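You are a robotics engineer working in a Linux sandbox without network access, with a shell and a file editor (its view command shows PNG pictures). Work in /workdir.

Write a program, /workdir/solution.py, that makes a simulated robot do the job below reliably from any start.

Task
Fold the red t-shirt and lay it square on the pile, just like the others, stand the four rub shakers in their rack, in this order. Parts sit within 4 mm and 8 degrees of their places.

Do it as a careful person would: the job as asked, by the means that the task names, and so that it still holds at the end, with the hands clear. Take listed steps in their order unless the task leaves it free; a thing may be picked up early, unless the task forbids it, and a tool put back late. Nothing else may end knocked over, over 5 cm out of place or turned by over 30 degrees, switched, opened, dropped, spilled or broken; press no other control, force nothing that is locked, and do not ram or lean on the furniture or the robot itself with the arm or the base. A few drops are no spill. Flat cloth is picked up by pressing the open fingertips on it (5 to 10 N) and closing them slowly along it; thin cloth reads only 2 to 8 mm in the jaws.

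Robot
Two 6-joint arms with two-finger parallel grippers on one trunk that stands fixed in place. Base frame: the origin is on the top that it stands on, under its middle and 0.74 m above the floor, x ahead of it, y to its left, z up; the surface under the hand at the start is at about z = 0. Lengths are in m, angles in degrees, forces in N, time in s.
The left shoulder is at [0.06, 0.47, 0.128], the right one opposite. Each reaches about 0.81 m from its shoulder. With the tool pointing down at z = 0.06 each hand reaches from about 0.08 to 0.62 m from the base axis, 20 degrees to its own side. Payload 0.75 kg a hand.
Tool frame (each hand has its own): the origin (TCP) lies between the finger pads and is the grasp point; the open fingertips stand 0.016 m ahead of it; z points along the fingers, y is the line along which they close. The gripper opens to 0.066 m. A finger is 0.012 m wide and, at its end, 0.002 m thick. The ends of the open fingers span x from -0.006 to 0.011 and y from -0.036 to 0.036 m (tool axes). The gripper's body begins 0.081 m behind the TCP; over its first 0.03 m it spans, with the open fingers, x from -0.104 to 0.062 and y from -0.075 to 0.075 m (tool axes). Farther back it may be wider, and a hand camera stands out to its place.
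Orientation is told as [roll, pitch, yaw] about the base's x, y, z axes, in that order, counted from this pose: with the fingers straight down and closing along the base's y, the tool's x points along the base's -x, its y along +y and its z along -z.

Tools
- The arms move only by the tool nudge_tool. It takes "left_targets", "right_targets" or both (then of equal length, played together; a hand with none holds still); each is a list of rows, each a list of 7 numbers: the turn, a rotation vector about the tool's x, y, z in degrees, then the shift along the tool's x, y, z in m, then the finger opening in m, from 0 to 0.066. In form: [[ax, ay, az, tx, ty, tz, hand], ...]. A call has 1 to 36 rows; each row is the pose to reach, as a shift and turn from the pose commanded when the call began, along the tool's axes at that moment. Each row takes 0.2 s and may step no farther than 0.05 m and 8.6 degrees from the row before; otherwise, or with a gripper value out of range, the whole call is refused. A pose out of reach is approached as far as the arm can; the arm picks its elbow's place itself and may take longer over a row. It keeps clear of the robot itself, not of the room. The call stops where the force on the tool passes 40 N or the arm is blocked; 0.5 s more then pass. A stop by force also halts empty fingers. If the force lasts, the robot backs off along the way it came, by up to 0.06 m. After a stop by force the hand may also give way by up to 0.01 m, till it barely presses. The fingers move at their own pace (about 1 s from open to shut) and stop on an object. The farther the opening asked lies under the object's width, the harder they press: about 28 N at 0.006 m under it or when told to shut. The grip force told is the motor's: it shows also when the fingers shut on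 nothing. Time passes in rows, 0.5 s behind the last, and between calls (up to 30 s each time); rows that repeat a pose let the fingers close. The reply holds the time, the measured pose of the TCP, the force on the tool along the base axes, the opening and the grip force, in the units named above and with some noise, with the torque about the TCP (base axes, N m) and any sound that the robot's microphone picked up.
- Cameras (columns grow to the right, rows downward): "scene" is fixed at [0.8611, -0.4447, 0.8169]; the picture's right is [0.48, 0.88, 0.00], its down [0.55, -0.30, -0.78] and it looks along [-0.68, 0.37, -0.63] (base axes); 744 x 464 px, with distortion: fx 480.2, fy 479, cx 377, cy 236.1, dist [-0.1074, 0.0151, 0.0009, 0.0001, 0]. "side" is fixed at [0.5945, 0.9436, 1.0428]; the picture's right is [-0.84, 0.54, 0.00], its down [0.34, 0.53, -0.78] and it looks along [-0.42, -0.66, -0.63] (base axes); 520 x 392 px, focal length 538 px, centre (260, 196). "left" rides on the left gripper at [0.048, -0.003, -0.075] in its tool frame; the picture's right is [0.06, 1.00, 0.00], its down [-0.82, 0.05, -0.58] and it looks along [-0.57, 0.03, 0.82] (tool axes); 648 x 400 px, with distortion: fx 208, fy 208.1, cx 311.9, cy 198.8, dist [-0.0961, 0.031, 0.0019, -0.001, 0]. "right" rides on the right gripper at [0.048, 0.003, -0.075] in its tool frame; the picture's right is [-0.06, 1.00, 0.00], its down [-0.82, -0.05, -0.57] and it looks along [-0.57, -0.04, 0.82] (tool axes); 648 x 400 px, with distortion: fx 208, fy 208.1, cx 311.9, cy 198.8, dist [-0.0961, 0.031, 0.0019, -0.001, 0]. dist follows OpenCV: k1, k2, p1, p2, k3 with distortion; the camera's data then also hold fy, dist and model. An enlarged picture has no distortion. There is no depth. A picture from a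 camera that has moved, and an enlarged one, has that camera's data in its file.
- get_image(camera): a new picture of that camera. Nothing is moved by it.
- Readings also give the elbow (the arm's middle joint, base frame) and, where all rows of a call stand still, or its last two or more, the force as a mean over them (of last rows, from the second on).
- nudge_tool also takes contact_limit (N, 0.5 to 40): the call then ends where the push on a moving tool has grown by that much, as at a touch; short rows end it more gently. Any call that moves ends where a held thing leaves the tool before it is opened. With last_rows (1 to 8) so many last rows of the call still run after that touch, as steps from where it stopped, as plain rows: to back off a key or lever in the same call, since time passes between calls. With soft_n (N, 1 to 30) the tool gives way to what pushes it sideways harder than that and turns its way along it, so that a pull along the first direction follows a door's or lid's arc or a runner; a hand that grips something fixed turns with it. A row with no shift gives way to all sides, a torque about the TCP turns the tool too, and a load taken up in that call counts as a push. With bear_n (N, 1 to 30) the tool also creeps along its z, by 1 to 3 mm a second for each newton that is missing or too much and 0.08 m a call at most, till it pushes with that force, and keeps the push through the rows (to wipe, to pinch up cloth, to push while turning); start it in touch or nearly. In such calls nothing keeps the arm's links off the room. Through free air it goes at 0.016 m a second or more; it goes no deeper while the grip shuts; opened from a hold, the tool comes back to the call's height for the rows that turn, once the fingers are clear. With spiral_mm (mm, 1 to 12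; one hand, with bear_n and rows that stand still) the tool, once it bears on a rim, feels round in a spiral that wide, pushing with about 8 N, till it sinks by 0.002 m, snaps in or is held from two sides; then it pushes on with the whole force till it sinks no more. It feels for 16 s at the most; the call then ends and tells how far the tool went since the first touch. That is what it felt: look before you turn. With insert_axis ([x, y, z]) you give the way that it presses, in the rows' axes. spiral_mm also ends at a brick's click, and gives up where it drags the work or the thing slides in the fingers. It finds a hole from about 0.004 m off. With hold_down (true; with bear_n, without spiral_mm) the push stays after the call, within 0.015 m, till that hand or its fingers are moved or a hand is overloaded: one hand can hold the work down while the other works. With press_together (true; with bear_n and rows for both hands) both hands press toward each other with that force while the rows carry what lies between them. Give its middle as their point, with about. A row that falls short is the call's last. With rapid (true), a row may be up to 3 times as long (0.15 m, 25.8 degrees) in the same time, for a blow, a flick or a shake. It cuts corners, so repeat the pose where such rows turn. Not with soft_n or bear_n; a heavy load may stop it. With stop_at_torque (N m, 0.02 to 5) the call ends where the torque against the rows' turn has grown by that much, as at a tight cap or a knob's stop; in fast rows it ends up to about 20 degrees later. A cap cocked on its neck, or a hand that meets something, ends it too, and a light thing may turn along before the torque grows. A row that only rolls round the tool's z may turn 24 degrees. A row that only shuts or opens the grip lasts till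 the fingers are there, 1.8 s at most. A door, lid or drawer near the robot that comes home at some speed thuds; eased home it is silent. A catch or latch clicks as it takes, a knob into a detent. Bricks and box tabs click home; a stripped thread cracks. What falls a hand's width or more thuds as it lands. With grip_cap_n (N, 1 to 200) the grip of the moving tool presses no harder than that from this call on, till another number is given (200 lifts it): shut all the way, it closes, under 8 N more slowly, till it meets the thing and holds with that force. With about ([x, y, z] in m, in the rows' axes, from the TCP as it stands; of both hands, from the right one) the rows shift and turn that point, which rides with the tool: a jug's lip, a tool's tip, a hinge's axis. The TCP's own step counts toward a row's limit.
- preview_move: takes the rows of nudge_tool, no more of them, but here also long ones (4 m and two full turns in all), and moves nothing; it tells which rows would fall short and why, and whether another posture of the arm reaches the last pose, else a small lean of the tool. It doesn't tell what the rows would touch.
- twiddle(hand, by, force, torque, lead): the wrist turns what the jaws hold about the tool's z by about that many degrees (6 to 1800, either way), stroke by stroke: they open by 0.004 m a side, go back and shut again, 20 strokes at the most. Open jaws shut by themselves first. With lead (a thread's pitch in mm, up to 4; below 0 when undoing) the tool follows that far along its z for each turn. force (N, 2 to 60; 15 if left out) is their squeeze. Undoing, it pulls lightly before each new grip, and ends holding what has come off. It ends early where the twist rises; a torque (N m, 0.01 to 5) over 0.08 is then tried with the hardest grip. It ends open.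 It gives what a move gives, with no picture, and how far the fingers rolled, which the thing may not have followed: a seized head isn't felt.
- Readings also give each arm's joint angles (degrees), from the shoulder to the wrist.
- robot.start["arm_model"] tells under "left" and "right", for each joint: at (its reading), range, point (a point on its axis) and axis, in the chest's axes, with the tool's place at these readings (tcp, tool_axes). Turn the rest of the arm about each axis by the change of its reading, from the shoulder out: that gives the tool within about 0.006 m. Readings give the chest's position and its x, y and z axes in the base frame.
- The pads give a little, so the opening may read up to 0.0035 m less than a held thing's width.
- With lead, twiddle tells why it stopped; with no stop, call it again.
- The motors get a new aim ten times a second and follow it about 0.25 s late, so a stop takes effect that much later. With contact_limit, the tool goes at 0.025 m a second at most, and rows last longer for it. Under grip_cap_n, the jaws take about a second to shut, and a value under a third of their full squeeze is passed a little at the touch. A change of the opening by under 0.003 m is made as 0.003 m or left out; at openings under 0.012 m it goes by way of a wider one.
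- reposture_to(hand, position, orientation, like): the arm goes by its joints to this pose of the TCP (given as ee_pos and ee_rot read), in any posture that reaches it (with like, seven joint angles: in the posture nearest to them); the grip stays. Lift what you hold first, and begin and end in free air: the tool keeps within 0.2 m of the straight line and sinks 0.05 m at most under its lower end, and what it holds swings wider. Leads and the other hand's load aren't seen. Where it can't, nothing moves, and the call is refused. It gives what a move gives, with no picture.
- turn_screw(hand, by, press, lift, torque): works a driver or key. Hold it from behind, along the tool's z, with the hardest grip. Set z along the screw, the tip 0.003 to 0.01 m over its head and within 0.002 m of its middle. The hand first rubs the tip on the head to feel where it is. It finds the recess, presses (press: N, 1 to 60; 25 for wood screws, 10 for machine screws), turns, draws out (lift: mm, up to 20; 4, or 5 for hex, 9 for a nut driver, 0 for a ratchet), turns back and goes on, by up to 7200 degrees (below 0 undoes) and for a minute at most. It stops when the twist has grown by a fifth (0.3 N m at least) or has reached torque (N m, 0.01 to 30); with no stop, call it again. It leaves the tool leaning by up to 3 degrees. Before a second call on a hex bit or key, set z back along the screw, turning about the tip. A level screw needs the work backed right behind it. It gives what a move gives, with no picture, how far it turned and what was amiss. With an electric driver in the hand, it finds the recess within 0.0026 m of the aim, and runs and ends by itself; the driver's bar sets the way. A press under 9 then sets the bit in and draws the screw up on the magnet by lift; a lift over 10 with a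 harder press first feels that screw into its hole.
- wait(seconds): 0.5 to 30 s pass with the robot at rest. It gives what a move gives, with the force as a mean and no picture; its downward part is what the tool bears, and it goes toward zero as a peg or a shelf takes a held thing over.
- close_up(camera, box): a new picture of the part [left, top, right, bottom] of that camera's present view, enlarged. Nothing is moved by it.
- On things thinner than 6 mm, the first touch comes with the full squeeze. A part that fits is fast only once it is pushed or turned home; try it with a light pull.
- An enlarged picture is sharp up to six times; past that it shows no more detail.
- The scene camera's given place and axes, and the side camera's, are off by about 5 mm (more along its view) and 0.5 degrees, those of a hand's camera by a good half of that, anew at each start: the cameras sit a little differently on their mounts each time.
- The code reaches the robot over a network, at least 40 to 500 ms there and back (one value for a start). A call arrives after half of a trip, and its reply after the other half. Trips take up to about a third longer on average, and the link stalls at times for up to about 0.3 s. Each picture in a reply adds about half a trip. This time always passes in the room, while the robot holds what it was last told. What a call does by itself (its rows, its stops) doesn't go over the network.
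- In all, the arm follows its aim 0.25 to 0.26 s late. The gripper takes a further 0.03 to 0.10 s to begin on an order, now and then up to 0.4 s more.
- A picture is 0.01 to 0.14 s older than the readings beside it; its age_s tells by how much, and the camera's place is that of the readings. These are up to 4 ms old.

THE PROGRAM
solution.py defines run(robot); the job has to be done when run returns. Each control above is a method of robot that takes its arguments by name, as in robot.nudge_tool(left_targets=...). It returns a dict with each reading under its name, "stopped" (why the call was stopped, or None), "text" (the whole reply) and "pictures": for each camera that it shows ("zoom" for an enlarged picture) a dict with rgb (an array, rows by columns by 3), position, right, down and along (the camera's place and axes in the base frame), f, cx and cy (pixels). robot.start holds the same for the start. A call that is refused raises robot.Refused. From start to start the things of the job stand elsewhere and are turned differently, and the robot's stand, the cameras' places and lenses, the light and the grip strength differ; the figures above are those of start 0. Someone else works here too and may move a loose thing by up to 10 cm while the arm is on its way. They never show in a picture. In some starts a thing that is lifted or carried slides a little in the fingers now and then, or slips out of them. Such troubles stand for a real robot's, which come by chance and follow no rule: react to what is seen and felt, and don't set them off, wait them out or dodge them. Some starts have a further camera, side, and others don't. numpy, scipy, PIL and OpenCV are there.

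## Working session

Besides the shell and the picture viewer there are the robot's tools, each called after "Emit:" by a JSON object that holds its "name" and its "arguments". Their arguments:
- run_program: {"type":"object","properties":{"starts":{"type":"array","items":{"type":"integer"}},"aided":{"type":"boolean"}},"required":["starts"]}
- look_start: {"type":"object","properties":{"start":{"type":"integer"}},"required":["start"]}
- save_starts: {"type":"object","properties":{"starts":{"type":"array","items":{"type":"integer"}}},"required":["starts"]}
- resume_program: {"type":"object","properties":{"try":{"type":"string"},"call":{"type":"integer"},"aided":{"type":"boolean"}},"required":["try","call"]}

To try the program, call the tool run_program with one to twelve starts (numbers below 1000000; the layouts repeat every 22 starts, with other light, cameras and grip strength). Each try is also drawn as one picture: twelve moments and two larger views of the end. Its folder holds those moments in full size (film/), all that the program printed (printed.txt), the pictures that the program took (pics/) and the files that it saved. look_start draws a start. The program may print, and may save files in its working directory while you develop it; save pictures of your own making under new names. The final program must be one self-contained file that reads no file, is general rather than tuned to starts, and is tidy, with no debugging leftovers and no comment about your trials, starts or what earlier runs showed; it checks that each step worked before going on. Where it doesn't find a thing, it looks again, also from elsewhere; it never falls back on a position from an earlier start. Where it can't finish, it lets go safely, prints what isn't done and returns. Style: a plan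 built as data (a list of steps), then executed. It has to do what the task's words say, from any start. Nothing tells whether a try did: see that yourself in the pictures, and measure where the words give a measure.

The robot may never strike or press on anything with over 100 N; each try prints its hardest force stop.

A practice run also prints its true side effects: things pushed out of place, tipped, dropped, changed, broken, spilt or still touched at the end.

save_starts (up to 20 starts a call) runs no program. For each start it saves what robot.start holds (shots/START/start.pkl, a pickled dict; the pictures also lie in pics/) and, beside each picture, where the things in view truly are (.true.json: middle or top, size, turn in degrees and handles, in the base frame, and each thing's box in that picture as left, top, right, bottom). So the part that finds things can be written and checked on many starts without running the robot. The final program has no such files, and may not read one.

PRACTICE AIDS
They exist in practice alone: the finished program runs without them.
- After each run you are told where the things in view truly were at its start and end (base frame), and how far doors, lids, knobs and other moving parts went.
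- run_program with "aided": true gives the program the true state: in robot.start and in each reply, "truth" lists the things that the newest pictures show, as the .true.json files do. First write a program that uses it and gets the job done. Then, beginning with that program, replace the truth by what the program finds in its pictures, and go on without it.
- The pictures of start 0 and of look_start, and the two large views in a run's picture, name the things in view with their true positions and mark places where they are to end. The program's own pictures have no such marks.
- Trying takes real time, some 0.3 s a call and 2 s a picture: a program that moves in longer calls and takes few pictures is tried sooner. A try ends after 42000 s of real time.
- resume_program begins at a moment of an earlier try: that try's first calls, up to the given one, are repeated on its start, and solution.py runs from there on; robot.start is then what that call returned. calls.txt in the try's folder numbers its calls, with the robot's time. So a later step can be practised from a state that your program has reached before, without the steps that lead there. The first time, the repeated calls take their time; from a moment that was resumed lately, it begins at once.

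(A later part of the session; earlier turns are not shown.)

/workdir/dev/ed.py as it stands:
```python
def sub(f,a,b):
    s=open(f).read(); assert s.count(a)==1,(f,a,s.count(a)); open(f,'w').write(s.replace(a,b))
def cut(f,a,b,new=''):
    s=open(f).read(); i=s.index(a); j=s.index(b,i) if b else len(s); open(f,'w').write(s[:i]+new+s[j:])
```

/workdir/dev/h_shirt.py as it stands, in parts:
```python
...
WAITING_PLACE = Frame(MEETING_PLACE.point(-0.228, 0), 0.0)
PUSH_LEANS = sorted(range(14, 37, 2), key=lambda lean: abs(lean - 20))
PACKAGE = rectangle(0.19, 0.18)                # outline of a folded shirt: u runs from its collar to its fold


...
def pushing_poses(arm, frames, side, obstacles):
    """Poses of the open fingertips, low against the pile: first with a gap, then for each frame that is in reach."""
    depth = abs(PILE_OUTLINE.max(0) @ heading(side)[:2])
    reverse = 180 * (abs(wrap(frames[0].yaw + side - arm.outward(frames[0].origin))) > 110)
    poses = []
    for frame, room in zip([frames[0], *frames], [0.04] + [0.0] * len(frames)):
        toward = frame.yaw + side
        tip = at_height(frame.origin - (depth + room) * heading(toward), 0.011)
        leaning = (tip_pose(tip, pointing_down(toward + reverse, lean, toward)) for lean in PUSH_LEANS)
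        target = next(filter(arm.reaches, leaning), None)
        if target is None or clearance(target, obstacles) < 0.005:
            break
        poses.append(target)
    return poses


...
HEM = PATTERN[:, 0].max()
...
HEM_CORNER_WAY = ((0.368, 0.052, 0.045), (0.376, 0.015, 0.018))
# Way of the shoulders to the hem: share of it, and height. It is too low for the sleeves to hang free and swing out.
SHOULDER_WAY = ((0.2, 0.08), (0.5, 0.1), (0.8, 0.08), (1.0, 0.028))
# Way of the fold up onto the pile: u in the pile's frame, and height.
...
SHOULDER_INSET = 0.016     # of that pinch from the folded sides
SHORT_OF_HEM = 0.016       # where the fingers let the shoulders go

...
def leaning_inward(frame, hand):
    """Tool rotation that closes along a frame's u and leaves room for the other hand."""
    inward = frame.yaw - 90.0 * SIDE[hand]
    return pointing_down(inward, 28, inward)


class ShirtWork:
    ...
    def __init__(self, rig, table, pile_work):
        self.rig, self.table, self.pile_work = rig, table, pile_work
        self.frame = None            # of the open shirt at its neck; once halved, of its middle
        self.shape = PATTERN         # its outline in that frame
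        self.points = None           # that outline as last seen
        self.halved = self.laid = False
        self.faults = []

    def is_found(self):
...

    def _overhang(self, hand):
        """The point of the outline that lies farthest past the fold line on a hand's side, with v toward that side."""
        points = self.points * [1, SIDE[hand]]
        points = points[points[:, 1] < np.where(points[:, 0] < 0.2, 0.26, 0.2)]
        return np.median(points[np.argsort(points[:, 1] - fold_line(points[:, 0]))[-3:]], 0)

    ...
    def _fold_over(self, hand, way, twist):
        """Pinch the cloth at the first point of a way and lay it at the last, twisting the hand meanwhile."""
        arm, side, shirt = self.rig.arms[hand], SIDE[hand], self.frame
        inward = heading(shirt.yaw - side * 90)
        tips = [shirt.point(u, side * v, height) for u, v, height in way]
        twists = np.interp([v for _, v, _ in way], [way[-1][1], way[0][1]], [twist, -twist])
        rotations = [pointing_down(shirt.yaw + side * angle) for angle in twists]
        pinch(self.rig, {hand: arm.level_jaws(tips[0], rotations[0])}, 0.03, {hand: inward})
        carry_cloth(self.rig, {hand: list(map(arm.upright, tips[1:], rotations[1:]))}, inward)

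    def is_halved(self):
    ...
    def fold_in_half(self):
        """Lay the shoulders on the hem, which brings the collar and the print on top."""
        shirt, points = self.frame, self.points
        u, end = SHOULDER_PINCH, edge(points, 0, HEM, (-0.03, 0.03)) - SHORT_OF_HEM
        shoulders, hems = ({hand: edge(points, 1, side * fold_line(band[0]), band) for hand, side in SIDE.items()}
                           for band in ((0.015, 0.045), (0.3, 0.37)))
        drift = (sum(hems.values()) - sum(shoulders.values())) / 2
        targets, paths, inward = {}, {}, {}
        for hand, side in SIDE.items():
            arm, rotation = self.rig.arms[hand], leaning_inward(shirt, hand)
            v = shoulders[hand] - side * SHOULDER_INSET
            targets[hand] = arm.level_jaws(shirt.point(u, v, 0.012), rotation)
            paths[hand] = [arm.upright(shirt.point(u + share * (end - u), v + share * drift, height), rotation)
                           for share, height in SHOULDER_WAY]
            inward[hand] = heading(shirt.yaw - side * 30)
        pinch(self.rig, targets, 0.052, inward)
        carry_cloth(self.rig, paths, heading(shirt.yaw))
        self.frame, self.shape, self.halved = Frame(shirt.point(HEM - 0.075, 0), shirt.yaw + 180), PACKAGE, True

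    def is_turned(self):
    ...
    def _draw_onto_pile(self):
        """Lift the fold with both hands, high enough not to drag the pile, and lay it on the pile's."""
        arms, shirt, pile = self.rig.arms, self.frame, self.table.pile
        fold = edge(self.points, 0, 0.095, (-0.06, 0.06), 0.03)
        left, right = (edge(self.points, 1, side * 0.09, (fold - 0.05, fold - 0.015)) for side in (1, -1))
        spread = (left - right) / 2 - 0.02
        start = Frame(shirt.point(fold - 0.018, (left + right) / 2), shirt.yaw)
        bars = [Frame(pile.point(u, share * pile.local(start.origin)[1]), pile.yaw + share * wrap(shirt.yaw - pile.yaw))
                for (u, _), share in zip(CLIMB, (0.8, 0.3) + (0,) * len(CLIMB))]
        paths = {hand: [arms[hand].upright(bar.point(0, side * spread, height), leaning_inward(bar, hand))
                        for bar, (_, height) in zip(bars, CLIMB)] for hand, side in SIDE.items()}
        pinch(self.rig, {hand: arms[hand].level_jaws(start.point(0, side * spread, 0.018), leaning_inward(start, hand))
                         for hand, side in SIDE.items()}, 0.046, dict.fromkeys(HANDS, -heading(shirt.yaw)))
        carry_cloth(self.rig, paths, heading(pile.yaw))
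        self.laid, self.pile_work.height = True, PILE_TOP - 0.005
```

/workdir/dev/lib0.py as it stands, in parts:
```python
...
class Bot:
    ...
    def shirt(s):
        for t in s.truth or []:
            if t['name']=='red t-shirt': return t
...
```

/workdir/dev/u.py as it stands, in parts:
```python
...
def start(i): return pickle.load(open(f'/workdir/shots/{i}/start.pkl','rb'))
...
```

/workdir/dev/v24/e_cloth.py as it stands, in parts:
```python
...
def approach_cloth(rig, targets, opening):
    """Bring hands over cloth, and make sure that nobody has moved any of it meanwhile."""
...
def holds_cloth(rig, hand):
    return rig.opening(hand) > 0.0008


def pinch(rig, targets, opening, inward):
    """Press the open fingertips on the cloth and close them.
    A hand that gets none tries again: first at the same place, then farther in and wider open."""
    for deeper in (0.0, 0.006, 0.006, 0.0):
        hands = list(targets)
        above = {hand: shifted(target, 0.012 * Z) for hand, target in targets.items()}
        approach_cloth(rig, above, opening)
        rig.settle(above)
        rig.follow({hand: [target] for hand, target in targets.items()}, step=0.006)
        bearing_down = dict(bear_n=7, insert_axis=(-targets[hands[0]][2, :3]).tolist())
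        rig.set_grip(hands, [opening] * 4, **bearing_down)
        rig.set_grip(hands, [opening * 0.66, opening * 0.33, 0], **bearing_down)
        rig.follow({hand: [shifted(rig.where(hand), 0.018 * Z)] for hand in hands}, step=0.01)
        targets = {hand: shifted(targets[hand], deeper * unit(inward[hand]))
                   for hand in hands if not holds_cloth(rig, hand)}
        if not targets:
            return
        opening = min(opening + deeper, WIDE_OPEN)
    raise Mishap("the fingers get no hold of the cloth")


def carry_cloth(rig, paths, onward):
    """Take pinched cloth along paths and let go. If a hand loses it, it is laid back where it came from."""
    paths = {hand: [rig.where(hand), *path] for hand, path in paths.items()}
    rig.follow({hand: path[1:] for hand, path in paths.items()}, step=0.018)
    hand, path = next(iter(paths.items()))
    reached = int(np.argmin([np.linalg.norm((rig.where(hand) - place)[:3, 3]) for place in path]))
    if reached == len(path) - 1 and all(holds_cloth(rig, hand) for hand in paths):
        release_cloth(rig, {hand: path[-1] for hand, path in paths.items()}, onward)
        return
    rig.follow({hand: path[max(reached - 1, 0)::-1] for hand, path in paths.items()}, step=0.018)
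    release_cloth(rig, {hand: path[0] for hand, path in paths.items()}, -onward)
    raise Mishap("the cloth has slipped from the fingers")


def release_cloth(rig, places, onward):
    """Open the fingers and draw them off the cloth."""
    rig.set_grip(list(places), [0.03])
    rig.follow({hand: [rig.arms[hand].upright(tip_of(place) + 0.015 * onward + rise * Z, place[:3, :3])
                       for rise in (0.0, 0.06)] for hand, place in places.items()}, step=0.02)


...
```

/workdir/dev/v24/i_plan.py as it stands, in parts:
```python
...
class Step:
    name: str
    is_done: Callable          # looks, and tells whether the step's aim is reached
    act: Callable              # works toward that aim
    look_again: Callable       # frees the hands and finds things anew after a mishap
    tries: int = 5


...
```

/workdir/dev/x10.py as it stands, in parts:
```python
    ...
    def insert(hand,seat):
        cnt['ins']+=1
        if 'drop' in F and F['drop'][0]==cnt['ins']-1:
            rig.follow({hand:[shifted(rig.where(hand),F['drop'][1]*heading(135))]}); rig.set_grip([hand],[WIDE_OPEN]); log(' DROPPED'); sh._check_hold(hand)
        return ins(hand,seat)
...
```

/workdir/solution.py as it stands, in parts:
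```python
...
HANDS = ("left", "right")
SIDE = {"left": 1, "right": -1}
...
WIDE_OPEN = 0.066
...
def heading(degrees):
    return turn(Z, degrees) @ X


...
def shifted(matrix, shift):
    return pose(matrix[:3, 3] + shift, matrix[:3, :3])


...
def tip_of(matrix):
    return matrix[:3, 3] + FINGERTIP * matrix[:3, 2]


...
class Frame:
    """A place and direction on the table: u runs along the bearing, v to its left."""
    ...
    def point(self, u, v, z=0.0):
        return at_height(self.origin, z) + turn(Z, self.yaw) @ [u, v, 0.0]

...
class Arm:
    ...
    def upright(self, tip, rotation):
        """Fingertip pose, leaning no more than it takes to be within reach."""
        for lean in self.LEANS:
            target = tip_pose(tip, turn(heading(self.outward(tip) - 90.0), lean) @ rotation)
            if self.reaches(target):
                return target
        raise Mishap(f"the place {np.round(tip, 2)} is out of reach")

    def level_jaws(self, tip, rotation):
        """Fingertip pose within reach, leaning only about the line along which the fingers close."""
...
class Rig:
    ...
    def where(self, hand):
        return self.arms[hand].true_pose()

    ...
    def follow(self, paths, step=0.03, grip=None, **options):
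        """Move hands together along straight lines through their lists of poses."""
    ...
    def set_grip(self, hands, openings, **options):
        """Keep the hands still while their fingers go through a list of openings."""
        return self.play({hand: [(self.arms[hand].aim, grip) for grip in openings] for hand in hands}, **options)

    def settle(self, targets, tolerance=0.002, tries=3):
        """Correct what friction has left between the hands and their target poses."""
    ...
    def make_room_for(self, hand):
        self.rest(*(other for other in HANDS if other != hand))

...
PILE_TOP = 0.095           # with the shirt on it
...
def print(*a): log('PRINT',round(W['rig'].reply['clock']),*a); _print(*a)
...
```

```bash
cd /workdir/dev; cat g_shake.py
```

```text
# ---------------------------------------------------------------- what stands on the table

PILE_OUTLINE = rectangle(0.199, 0.18)
PILE_HEIGHT = 0.06
PILE_TOP = 0.095           # with the shirt on it
RINGS = rectangle(RING_PITCH, RING_PITCH)[[3, 0, 2, 1]]
# Left hand's views of its half of the table (the right's are mirrored): x, y, distance, yaw, lean, toward.
SURVEY_VIEWS = ((0.12, 0.26, 0.40, -90, 0, 0), (0.25, 0.47, 0.40, 0, 0, 0),
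                (0.20, 0.45, 0.36, 0, 20, 180), (0.36, 0.35, 0.45, 0, 0, 0))
FURTHER_VIEWS = ((0.34, 0.10, 0.40, -30, 20, -60), (0.10, 0.66, 0.38, 90, 0, 0), (0.00, 0.28, 0.36, -90, 20, -120),
                 (0.42, 0.52, 0.36, 0, 20, 20))
BASE = Frame(np.zeros(3), 0.0)
TRUNK_RADIUS = 0.05


def look_round(rig, stations):
    views = [view for station in stations for view in look_from_both_sides(rig, BASE, *station)]
    return views + [rig.look(camera) for camera in rig.fixed_cameras]


def spot_pile(views):
    """Rough frame of the pile, which is red and lies round a yellow flame; or None."""
    grid = np.stack(np.meshgrid(np.arange(0.0, 0.6, 0.006), np.arange(-0.7, 0.7, 0.006), [PILE_HEIGHT]), -1)[:, :, 0]
    votes = cv2.blur(sum(np.nan_to_num(view.sample(view.yellow(), grid)) for view in views), (5, 5))
    if votes.max() < 0.5:
        return None
    return spot(views, View.cloth, PILE_OUTLINE, PILE_HEIGHT - 0.01, around(grid.reshape(-1, 3)[votes.argmax()], 0.16))


def around(middle, radius):
    return lambda points: np.linalg.norm((points - middle)[..., :2], axis=-1) < radius


class Table:
    """Where the things of the job were last seen."""

    def __init__(self, rig):
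        self.rig = rig
        self.pile = self.rack = None
        self.loose = []              # shakers that are not in the rack
        self.felt = set()            # rings in which one was felt to go home
        self.filled = []             # those of them in which it was last seen to sit

    def is_known(self):
        return bool(self.pile and self.rack) and len(self.loose) + len(self.filled) == len(RINGS)

    def survey(self, rounds=(SURVEY_VIEWS, FURTHER_VIEWS)):
        """Find the pile, the rack and all shakers, looking further afield if one of them is missing."""
        views = []
        for stations in rounds:
            views += look_round(self.rig, stations)
            self.pile = self.pile or spot_pile(views)
            self.rack = spot(views, View.brown, rectangle(RACK_SIDE, RACK_SIDE), RACK_FLOOR) or self.rack
            if self.pile and self.rack:
                self.inspect_rack()
                self.loose = spot_shakers(views, self.floor, self.seated())[:len(RINGS) - len(self.filled)]
                if self.is_known():
                    return
        if not (self.pile and self.rack):
            raise Mishap("the pile or the rack cannot be found")

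    def inspect_rack(self):
        """Measure the rack from above, and see which of its rings a shaker sits in."""
        rig, hand = self.rig, self.rig.nearer_hand(self.rack.origin)
        offsets, found = {}, None
        for distance in (0.3, 0.215):
            rig.travel({hand: rig.arms[hand].viewpoint(self.rack.point(-0.02, 0, RACK_FLOOR), distance,
                                                       pointing_down(self.rack.yaw))}, grip=WIDE_OPEN)
            view = rig.look(hand)
            found = fit_rack(view, self.rack) or found
            self.rack = found or self.rack
            for index in range(len(RINGS)):
                seat = standing_at(self.ring(index))
                seen = fit_shaker(view, seat, height_spread=0.012)
                if seen:
                    offsets[index] = seen.centre - seat.centre
        taken = [index for index, offset in offsets.items() if np.hypot(*offset[:2]) < 0.01 and offset[2] < 0.008]
        # A nearly full rack is hidden by its shakers, which then vouch for its place.
        if not found and len(taken) < 3:
            raise Mishap("the rack is not where it was")
        self.filled = [index for index in taken if index in self.felt]

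    def rack_has_moved(self, view, held):
        """Whether a view shows wood beside the rack's place, where no shaker is in the line of sight."""
        grid = np.stack(np.meshgrid(*[np.arange(-0.15, 0.15, 0.008)] * 2), -1)
        points = self.rack.world(grid, RACK_FLOOR)
        sight = points + np.linspace(0, 1, 25)[:, None, None, None] * (view.pose[:3, 3] - points)
        margins = {held: 0.004, **dict.fromkeys(self.loose + self.seated(), 0.012)}
        clear = np.all([to_cylinder((sight - shaker.centre) @ shaker.pose[:3, :3]).min(0) > margin
                        for shaker, margin in margins.items()], 0)
        beside = abs(grid).max(-1) > RACK_SIDE / 2 + 0.012
        return np.nansum(view.sample(view.brown(), points)[clear & beside]) > 8

    def note_seated(self, shaker, goal):
        self.loose.remove(shaker)
        self.felt.add(min(range(len(RINGS)), key=lambda index: gap(self.ring(index), goal.centre)))

    def seated(self):
        return [standing_at(self.ring(index)) for index in self.filled]

    def ring(self, index):
        return self.rack.point(*RINGS[index], RACK_FLOOR + self.rack.origin[2])

    def floor(self, points):
        """Height of what a shaker would rest on at some points."""
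        on_rack = (abs(self.rack.local(points)) < RACK_SIDE / 2).all(-1)
        on_pile = (abs(self.pile.local(points)) < PILE_OUTLINE.max(0)).all(-1)
        return 0.025 * on_rack + 0.08 * on_pile

    def obstacles(self, but=None):
        """Upright cylinders that cover what stands on the table: rows of x, y, radius and top."""
        rows = [(*arm.shoulder[:2], radius, top) for arm in self.rig.arms.values()
                for radius, top in ((0.105, 0.02), (0.085, 0.2))]
        rows += [(*BASE.origin[:2], TRUNK_RADIUS, 1.0)]
        if self.pile is not but:
            rows += [(*self.pile.point(*corner)[:2], 0.068, PILE_TOP) for corner in PILE_OUTLINE / 2]
        rows += [(*self.ring(index)[:2], 0.05, RACK_TOP) for index in range(len(RINGS))]
        rows += [(*shaker.centre[:2], SHAKER_RADIUS, shaker.centre[2] + SHAKER_HEIGHT / 2) if shaker.stands
                 else (*shaker.centre[:2], 0.05, shaker.centre[2] + SHAKER_RADIUS)
                 for shaker in self.seated() + self.loose if shaker is not but]
        return np.array(rows)

    def free_spots(self, arm, near, but, allowed=lambda spot: True):
        """Bare places within an arm's easy reach, the nearest to a point first."""
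        obstacles = self.obstacles(but)
        spots = [np.array([x, y, 0.0]) for x in np.arange(0.07, 0.46, 0.025) for y in np.arange(-0.65, 0.66, 0.025)]
        spots = [spot for spot in spots if 0.18 < arm.distance(spot) < 0.54 and allowed(spot)
                 and (np.linalg.norm(spot[:2] - obstacles[:, :2], axis=1) - obstacles[:, 2]).min() > 0.065]
        return sorted(spots, key=lambda spot: gap(spot, near))[:120]


# ---------------------------------------------------------------- handling shakers

GRIP_HEIGHT = 0.066        # of the TCP over a shaker's foot
STAND_OFF = 0.065          # from the last look to the grasp
SLIDE_ROOM = 0.045         # a shaker that slides farther than this has left the fingers
OVER_SHAKERS = 0.11        # a held shaker's foot passes over the others
SEAT_PLAY = 0.007          # a shaker that gets this near to its seat is past the rim of the ring
RUN_IN = 0.012             # way that the arm takes to settle into a new direction
HANDOVER_PLACE = np.array([0.24, 0.0, 0.0])
LYING_ROLLS = (0, -10, 10, -20, 20, 180, 170, 190, 160, 200)
UPRIGHT_LEANS = (0, -12, 12, -24, 24)
LYING_LEANS = (-45, 45, -55, 55, -65, 65, -73, 73)
CROSSWISE_LEANS = (-90, 90, -78, 78, -105, 105, -120, 120)
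# Points that bound the open hand and the wrist, in the tool's frame.
HAND_POINTS = np.array([(x, side * y, z) for side in (-1, 1) for x, y, z in (
    (0, 0.036, 0.016), (0, 0.044, -0.01), (0, 0.058, -0.045), (0, 0.075, -0.081), (0.04, 0.075, -0.081),
    (0.07, 0.02, -0.07), (-0.104, 0.03, -0.081), (-0.05, 0.03, -0.081),
    (0.035, 0.035, -0.14), (-0.035, 0.035, -0.14), (0.035, 0.035, -0.21), (-0.035, 0.035, -0.21))])


def clearance(target, obstacles):
    """Room between the open hand and the obstacles or the table."""
    points = HAND_POINTS @ target[:3, :3].T + target[:3, 3]
    beside = np.linalg.norm(points[:, None, :2] - obstacles[:, :2], axis=2) - obstacles[:, 2]
    return min(np.maximum(beside, points[:, 2:] - obstacles[:, 3]).min(), points[:, 2].min() + 0.005)


def grasp_pose(shaker, roll, lean):
    """Tool pose round a shaker: rolled about its axis, and leaning from it about the line of the fingers.
    It is raised where one finger would reach lower than the other."""
    target = shaker.pose @ pose((GRIP_HEIGHT - SHAKER_HEIGHT / 2) * Z, pointing_down(roll) @ turn(Y, lean))
    return shifted(target, 0.025 * abs(target[2, 1]) * Z)


def backed_off(target):
    return shifted(target, -STAND_OFF * target[:3, 2])


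def grasps(arm, shaker, leans, obstacles):
    """The rolls and leans within reach that leave the hand some room, the best first."""
    options = []
    for roll in arm.outward(shaker.centre) + np.arange(-150, 151, 10) if shaker.stands else LYING_ROLLS:
        for lean in leans:
            target = grasp_pose(shaker, roll, lean)
            room = min(clearance(target, obstacles), clearance(backed_off(target), obstacles))
            if room > -0.002 and all(map(arm.reaches, (target, backed_off(target), shifted(target, 0.11 * Z)))):
                strain = 1e-4 * abs(lean) + 0.002 * abs(arm.joints(target)[5])
                options.append((min(room, 0.022) - strain, roll, lean))
    return [option[1:] for option in sorted(options, reverse=True)]


def is_possible(rig, hand, shaker, roll, lean):
    """Whether a grasp keeps the arm clear of the robot's own body."""
    target = grasp_pose(shaker, roll, lean)
    return rig.can_reach(hand, backed_off(target), target)


def first_place(rig, hand, goals, lean, obstacles):
    """The first of some goals that a shaker held with this lean can be put at, with the grasp there; or None."""
    places = ((goal, *grasp) for goal in goals for grasp in grasps(rig.arms[hand], goal, [lean], obstacles)[:3])
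    return next((place for place in places if is_possible(rig, hand, *place)), None)


def plan_move(rig, hand, shaker, feet, obstacles):
    """A grasp, and the place that it leads to. A lying shaker that cannot be stood up
    from where it lies is laid in the open first, with its cap away from the arm."""
    arm = rig.arms[hand]
    lying = (Shaker(foot + SHAKER_RADIUS * Z, heading(arm.outward(foot) + aside))
             for foot in feet for aside in (0, 60, -60))
    ways = [(UPRIGHT_LEANS if shaker.stands else LYING_LEANS, [standing_at(foot) for foot in feet[:30]])]
    if not shaker.stands:
        ways.append((CROSSWISE_LEANS, [goal for goal in lying if grasps(arm, goal, LYING_LEANS[:2], obstacles)]))
    for leans, goals in ways:
        for grasp in grasps(arm, shaker, leans, obstacles):
            place = is_possible(rig, hand, shaker, *grasp) and first_place(rig, hand, goals, grasp[1], obstacles)
            if place:
                return grasp, place
    raise Mishap("a shaker cannot be got at")


def carrying_path(arm, start, end, obstacles, lowest):
    """Poses that swing a held shaker round the arm's base, clear of the trunk
    and no higher than the things on the way demand."""
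    shares = np.linspace(0, 1, 25)
    ends = [place[:3, 3] for place in (start, end)]
    bearings = np.interp(shares, [0, 1], [arm.outward(point) for point in ends])
    distances = np.interp(shares, [0, 1], [arm.distance(point) for point in ends])
    postures = np.linspace(arm.joints(start), arm.joints(end), len(shares))
    low = obstacles[obstacles[:, 3] < 0.15]
    path = []
    for joints, angle, distance in zip(postures, bearings, distances):
        point = arm.shoulder + distance * heading(angle)
        while gap(point, BASE.origin) < min(0.2, *(gap(end, BASE.origin) - 0.001 for end in ends)):
            point = point - 0.005 * heading(angle)
        gaps = np.linalg.norm(point[:2] - low[:, :2], axis=1) - low[:, 2]
        foot = max(lowest, (low[:, 3] + SLIDE_ROOM - 7 * np.maximum(gaps - 0.045, 0)).max())
        swung = arm.chain(joints)[2]
        place = pose(at_height(point, GRIP_HEIGHT + foot), turn(Z, angle - arm.outward(swung[:3, 3])) @ swung[:3, :3])
        path.append(arm.upright(tip_of(place), place[:3, :3]))
    return path


class ShakerWork:
    """Moves shakers out of the way, from arm to arm and into the rack."""

    def __init__(self, rig, table, in_the_way):
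        self.rig, self.table, self.in_the_way = rig, table, in_the_way

    def look_again(self):
        self.rig.let_go()
        self.table.survey([SURVEY_VIEWS + FURTHER_VIEWS])

    def _blocking(self):
        return [shaker for shaker in self.table.loose if self.in_the_way(shaker.centre, 0.0) or not shaker.stands]

    def _check_count(self):
        if not self.table.is_known():
            raise Mishap("a shaker is missing")

    def are_clear(self):
        self._check_count()
        return not self._blocking()

    def clear_one(self):
        shaker = self._blocking()[0]
        self._shift(self.rig.nearer_hand(shaker.centre), shaker, shaker.centre,
                    lambda spot: not self.in_the_way(spot, 0.015))

    def are_racked(self):
        self.table.inspect_rack()
        self._check_count()
        return not self.table.loose

    def advance_one(self):
        """Put a shaker into the rack; or first stand it up, or pass it over by way of the table."""
        hand = self.rig.nearer_hand(self.table.rack.origin)
        arm = self.rig.arms[hand]
        shaker = min(self.table.loose, key=lambda loose: (
            gap(loose.centre, self.table.rack.origin) > 0.12, loose.stands, arm.distance(loose.centre)))
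        helper = self.rig.nearer_hand(shaker.centre)
        if shaker.stands and arm.distance(shaker.centre) < 0.56:
            self._rack(hand, shaker)
        else:
            self._shift(helper, shaker, shaker.centre if helper == hand else HANDOVER_PLACE)
            self.rig.rest(helper)

    def _shift(self, hand, shaker, near, allowed=lambda spot: True):
        """Stand a shaker on the bare table, as near to a point as may be."""
        place = self._fetch(hand, shaker, self.table.free_spots(self.rig.arms[hand], near, shaker, allowed))
        if place:
            self._set_down(hand, shaker, *place)

    def _rack(self, hand, shaker):
        rig, table = self.rig, self.table
        place = self._fetch(hand, shaker, [table.ring(index) for index in range(len(RINGS))
                                           if index not in table.filled])
        if not place:
            return
        goal, _, lean = place
        if table.rack_has_moved(rig.look(hand), standing_at(rig.where(hand)[:3, 3] - GRIP_HEIGHT * Z)):
            self._put_aside(hand, shaker, lean, shaker.centre, OVER_SHAKERS)
            raise Mishap("the rack has been moved")
        if self._insert(hand, grasp_pose(*place)):
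            self._let_go(hand)
            table.note_seated(shaker, goal)
        else:
            self._put_aside(hand, shaker, lean, goal.centre, SLIDE_ROOM)

    def _fetch(self, hand, shaker, feet):
        """Pick a shaker up and bring it over the first of some places that suits; returns that place.
        If it slides in the fingers, it is put aside for a new grasp, and there is no such place."""
        rig, arm, obstacles = self.rig, self.rig.arms[hand], self.table.obstacles(shaker)
        rig.make_room_for(hand)
        grasp, place = self._take_aim(hand, shaker, feet, obstacles)
        target = grasp_pose(shaker, *grasp)
        rig.follow({hand: [blend(backed_off(target), target, 0.25), target]}, step=0.012)
        rig.settle({hand: target}, tolerance=0.0015)
        rig.set_grip([hand], [0.0])
        self._check_hold(hand)
        held = np.linalg.inv(target) @ shaker.pose
        cover = cap_cover(rig.look(hand), rig.where(hand) @ held)
        path = carrying_path(arm, target, grasp_pose(*place), obstacles, 0.03 if shaker.stands else OVER_SHAKERS)
        for _ in self._carry(hand, path):
            if shaker.stands and cap_cover(rig.look(hand), rig.where(hand) @ held) < cover - 0.12:
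                print("a shaker has slid in the fingers; taking it anew")
                self._put_aside(hand, shaker, grasp[1], rig.where(hand)[:3, 3], SLIDE_ROOM)
                return None
        return place

    def _take_aim(self, hand, shaker, feet, obstacles):
        """Bring the open hand before a shaker, and look till the shaker is seen to stay where it is."""
        rig = self.rig
        for _ in range(4):
            grasp, place = plan_move(rig, hand, shaker, feet, obstacles)
            rig.travel({hand: backed_off(grasp_pose(shaker, *grasp))}, grip=WIDE_OPEN)
            seen = fit_shaker(rig.look(hand), shaker, 0.012 if self.table.floor(shaker.centre) else 0.004)
            if not seen:
                break
            moved = np.linalg.norm(seen.centre - shaker.centre)
            shaker.centre, shaker.axis = seen.centre, seen.axis
            if moved < 0.012:
                return grasp, place
        raise Mishap("a shaker is not where it was")

    def _carry(self, hand, path):
        """Follow a path with a shaker in short legs, and yield after each."""
        steps = self.rig.even_steps([self.rig.where(hand), *path])
        for first in range(0, len(steps), 5):
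            arrived = self.rig.follow({hand: steps[first:first + 5]}, step=0.03)
            self._check_hold(hand)
            if not arrived:
                self.rig.follow({hand: steps[first:first + 5][-1:]}, step=0.02)
            yield

    def _check_hold(self, hand):
        if not 0.036 < self.rig.opening(hand) < 0.051:
            raise Mishap("the hand has no hold of its shaker")

    def _lower(self, hand, target):
        """Go down gently to a pose or till something is touched.
        The first stretch is not felt for, since the joints' friction turns round in it."""
        self.rig.follow({hand: [shifted(self.rig.where(hand), -RUN_IN * Z)]}, step=0.004)
        self.rig.follow({hand: [target]}, step=0.004, contact_limit=9)
        self._check_hold(hand)

    def _insert(self, hand, seat):
        """Lower a held shaker into a ring, feeling for the opening if it meets the rim; True if it goes home."""
        rig, rim = self.rig, RACK_TOP - RACK_FLOOR
        entry = shifted(seat, (rim + 0.007 + RUN_IN) * Z)
        rig.follow({hand: [entry]}, step=0.008)
        rig.settle({hand: entry}, tolerance=0.0012)
        self._lower(hand, shifted(seat, -0.004 * Z))
        if SEAT_PLAY < (rig.where(hand) - seat)[2, 3] < rim + RUN_IN:
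            downward = (-rig.arms[hand].read[2, :3]).tolist()
            rig.set_grip([hand], [0.0] * 10, bear_n=6, spiral_mm=5, insert_axis=downward)
            self._check_hold(hand)
        return (rig.where(hand) - seat)[2, 3] <= SEAT_PLAY

    def _put_aside(self, hand, shaker, lean, near, lowest):
        """Stand a held shaker on the bare place nearest to a point."""
        arm, here, obstacles = self.rig.arms[hand], self.rig.where(hand), self.table.obstacles(shaker)
        goals = map(standing_at, self.table.free_spots(arm, near, shaker))
        place = first_place(self.rig, hand, goals, lean, obstacles)
        if not place:
            raise Mishap("there is no room to put a shaker down")
        for _ in self._carry(hand, carrying_path(arm, here, grasp_pose(*place), obstacles, lowest)):
            pass
        self._set_down(hand, shaker, *place)

    def _set_down(self, hand, shaker, goal, roll, lean):
        """Lower a held shaker to the table, let go and see that it stays there."""
        self._lower(hand, shifted(grasp_pose(goal, roll, lean), -0.007 * Z))
        self._let_go(hand)
        seen = fit_shaker(self.rig.look(hand), goal)
        if not seen:
            raise Mishap("a shaker is not where it was put")
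        shaker.centre, shaker.axis = seen.centre, seen.axis

    def _let_go(self, hand):
        self.rig.resume_from_reading(hand)
        self.rig.set_grip([hand], [WIDE_OPEN])
        self.rig.follow({hand: [backed_off(self.rig.where(hand))]}, step=0.02)
```

```bash
cd /workdir/dev; cat > /tmp/e.py <<'EOF'
import sys; sys.path.insert(0,'.')
from ed import *
f='h_shirt.py'
sub(f,'''# Way of the shoulders to the hem: share of it, and height. It is too low for the sleeves to hang free and swing out.
SHOULDER_WAY = ((0.2, 0.08), (0.5, 0.1), (0.8, 0.08), (1.0, 0.028))''',
'''# Way of the shoulders to the hem: share of it, and height. It stays low, so that the sleeves don't swing out.
SHOULDER_WAY = ((0.22, 0.088), (0.5, 0.118), (0.78, 0.088), (1.0, 0.028))''')
sub(f,'SHORT_OF_HEM = 0.016 ','SHORT_OF_HEM = 0.008 ')
sub(f,'''PUSH_LEANS = sorted(range(14, 37, 2), key=lambda lean: abs(lean - 20))
''','''PUSH_LEANS = sorted(range(14, 37, 2), key=lambda lean: abs(lean - 20))
PUSH_HEIGHT = 0.007                            # the fingertips meet the lowest shirt, which carries the others
''')
sub(f,'heading(toward), 0.011)','heading(toward), PUSH_HEIGHT)')
sub(f,'''        rig = self.rig
        rig.make_room_for(hand)
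        approach_cloth(rig, {hand: shifted(poses[0], 0.11 * Z)}, WIDE_OPEN)
''','''        rig = self.rig
        rig.make_room_for(hand)
        approach_cloth(rig, {hand: rig.arms[hand].upright(tip_of(poses[0]) + 0.11 * Z, poses[0][:3, :3])}, WIDE_OPEN)
''')
sub(f,'''        self.halved = self.laid = False
''','''        self.halved = self.laid = False
        self.misses = 0              # pinches in a row that got no hold
''')
sub(f,'''    def _overhang(self, hand):''','''    def _move_cloth(self, targets, opening, inward, paths, onward):
        """Pinch the cloth and take it along paths; False if the pinch gets no hold.
        After two misses it is made farther in and wider open."""
        deeper = 0.006 * np.clip(self.misses - 1, 0, 2)
        targets = {hand: shifted(target, deeper * inward[hand]) for hand, target in targets.items()}
        if not pinch(self.rig, targets, min(opening + deeper, WIDE_OPEN)):
            print("a pinch got no hold of the cloth; looking again")
            self.misses += 1
            return False
        self.misses = 0
        carry_cloth(self.rig, paths, onward)
        return True

    def _overhang(self, hand):''')
sub(f,'''        pinch(self.rig, {hand: arm.level_jaws(tips[0], rotations[0])}, 0.03, {hand: inward})
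        carry_cloth(self.rig, {hand: list(map(arm.upright, tips[1:], rotations[1:]))}, inward)
''','''        self._move_cloth({hand: arm.level_jaws(tips[0], rotations[0])}, 0.03, {hand: inward},
                         {hand: list(map(arm.upright, tips[1:], rotations[1:]))}, inward)
''')
sub(f,'''        pinch(self.rig, targets, 0.052, inward)
        carry_cloth(self.rig, paths, heading(shirt.yaw))
        self.frame, self.shape, self.halved = Frame(shirt.point(HEM - 0.075, 0), shirt.yaw + 180), PACKAGE, True
''','''        if self._move_cloth(targets, 0.052, inward, paths, heading(shirt.yaw)):
            self.frame, self.shape, self.halved = Frame(shirt.point(HEM - 0.075, 0), shirt.yaw + 180), PACKAGE, True
''')
sub(f,'spread = (left - right) / 2 - 0.02\n','spread = min((left - right) / 2 - 0.02, 0.072)\n')
sub(f,'''        pinch(self.rig, {hand: arms[hand].level_jaws(start.point(0, side * spread, 0.018), leaning_inward(start, hand))
                         for hand, side in SIDE.items()}, 0.046, dict.fromkeys(HANDS, -heading(shirt.yaw)))
        carry_cloth(self.rig, paths, heading(pile.yaw))
        self.laid, self.pile_work.height = True, PILE_TOP - 0.005
''','''        targets = {hand: arms[hand].level_jaws(start.point(0, side * spread, 0.018), leaning_inward(start, hand))
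                   for hand, side in SIDE.items()}
        if self._move_cloth(targets, 0.046, dict.fromkeys(HANDS, -heading(shirt.yaw)), paths, heading(pile.yaw)):
            self.laid, self.pile_work.height = True, PILE_TOP - 0.005
''')
f='e_cloth.py'
cut(f,'def pinch(','def carry_cloth(','''def pinch(rig, targets, opening):
    """Press the open fingertips on the cloth, close them and lift it a little.
    True if every hand has hold of it; otherwise all let go again."""
    hands = list(targets)
    above = {hand: shifted(target, 0.012 * Z) for hand, target in targets.items()}
    approach_cloth(rig, above, opening)
    rig.settle(above)
    rig.follow({hand: [target] for hand, target in targets.items()}, step=0.006)
    bearing_down = dict(bear_n=7, insert_axis=(-targets[hands[0]][2, :3]).tolist())
    rig.set_grip(hands, [opening] * 4, **bearing_down)
    rig.set_grip(hands, [opening * 0.66, opening * 0.33, 0], **bearing_down)
    rig.follow({hand: [shifted(rig.where(hand), 0.018 * Z)] for hand in hands}, step=0.01)
    if all(holds_cloth(rig, hand) for hand in hands):
        return True
    release_cloth(rig, {hand: rig.where(hand) for hand in hands}, np.zeros(3))
    return False


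''')
f='i_plan.py'
sub(f,'    tries: int = 5\n','    tries: int = 7\n')
EOF
python3 /tmp/e.py; ./mkf; awk 'length>120' ../solution.py; python3 -W ignore t6.py 0 9 18 2>&1 | tail -20; grep -n "unit(" ../solution.py
```

```text
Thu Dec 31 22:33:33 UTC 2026
0 235 calls 456 s; sep 0.136 push [[124, -236, 17], [75, -63, 16], [53, 14, 16], [4, 1, 15]] 7 {}
9 247 calls 485 s; sep 0.136 push [[4, -385, -1], [2, -205, 1], [0, 5, 1]] 8 {}
18 246 calls 481 s; sep 0.136 push [[81, -218, 4], [49, -62, 16], [29, 6, 16], [0, -2, 13]] 8 {"fold the shirt's right side in": ((0.005), 'r', [0.27, -0.36, 0.05, 0.03]), 'fold the shirt in half': ((0.01), 'l', [0.0, 0.0, 0.05, 1.0])}
31:def unit(vector):
127:    CLEAR_SIGHT = unit([-0.11, 0.0, 0.99])                    # middle of what the fingers don't hide
```

```bash
cd /workdir/dev; mkdir -p v27; cp [a-i]_*.py v27/; tail -5 ../solution.py
```

```text
        rig.let_go()
    except Mishap as mishap:
        print(f"Not done: take the hands away ({mishap})")
    for line in [f"Not done: {step.name}" for step in plan] + [f"Not neat: {fault}" for fault in shirt.faults]:
        print(line)
```

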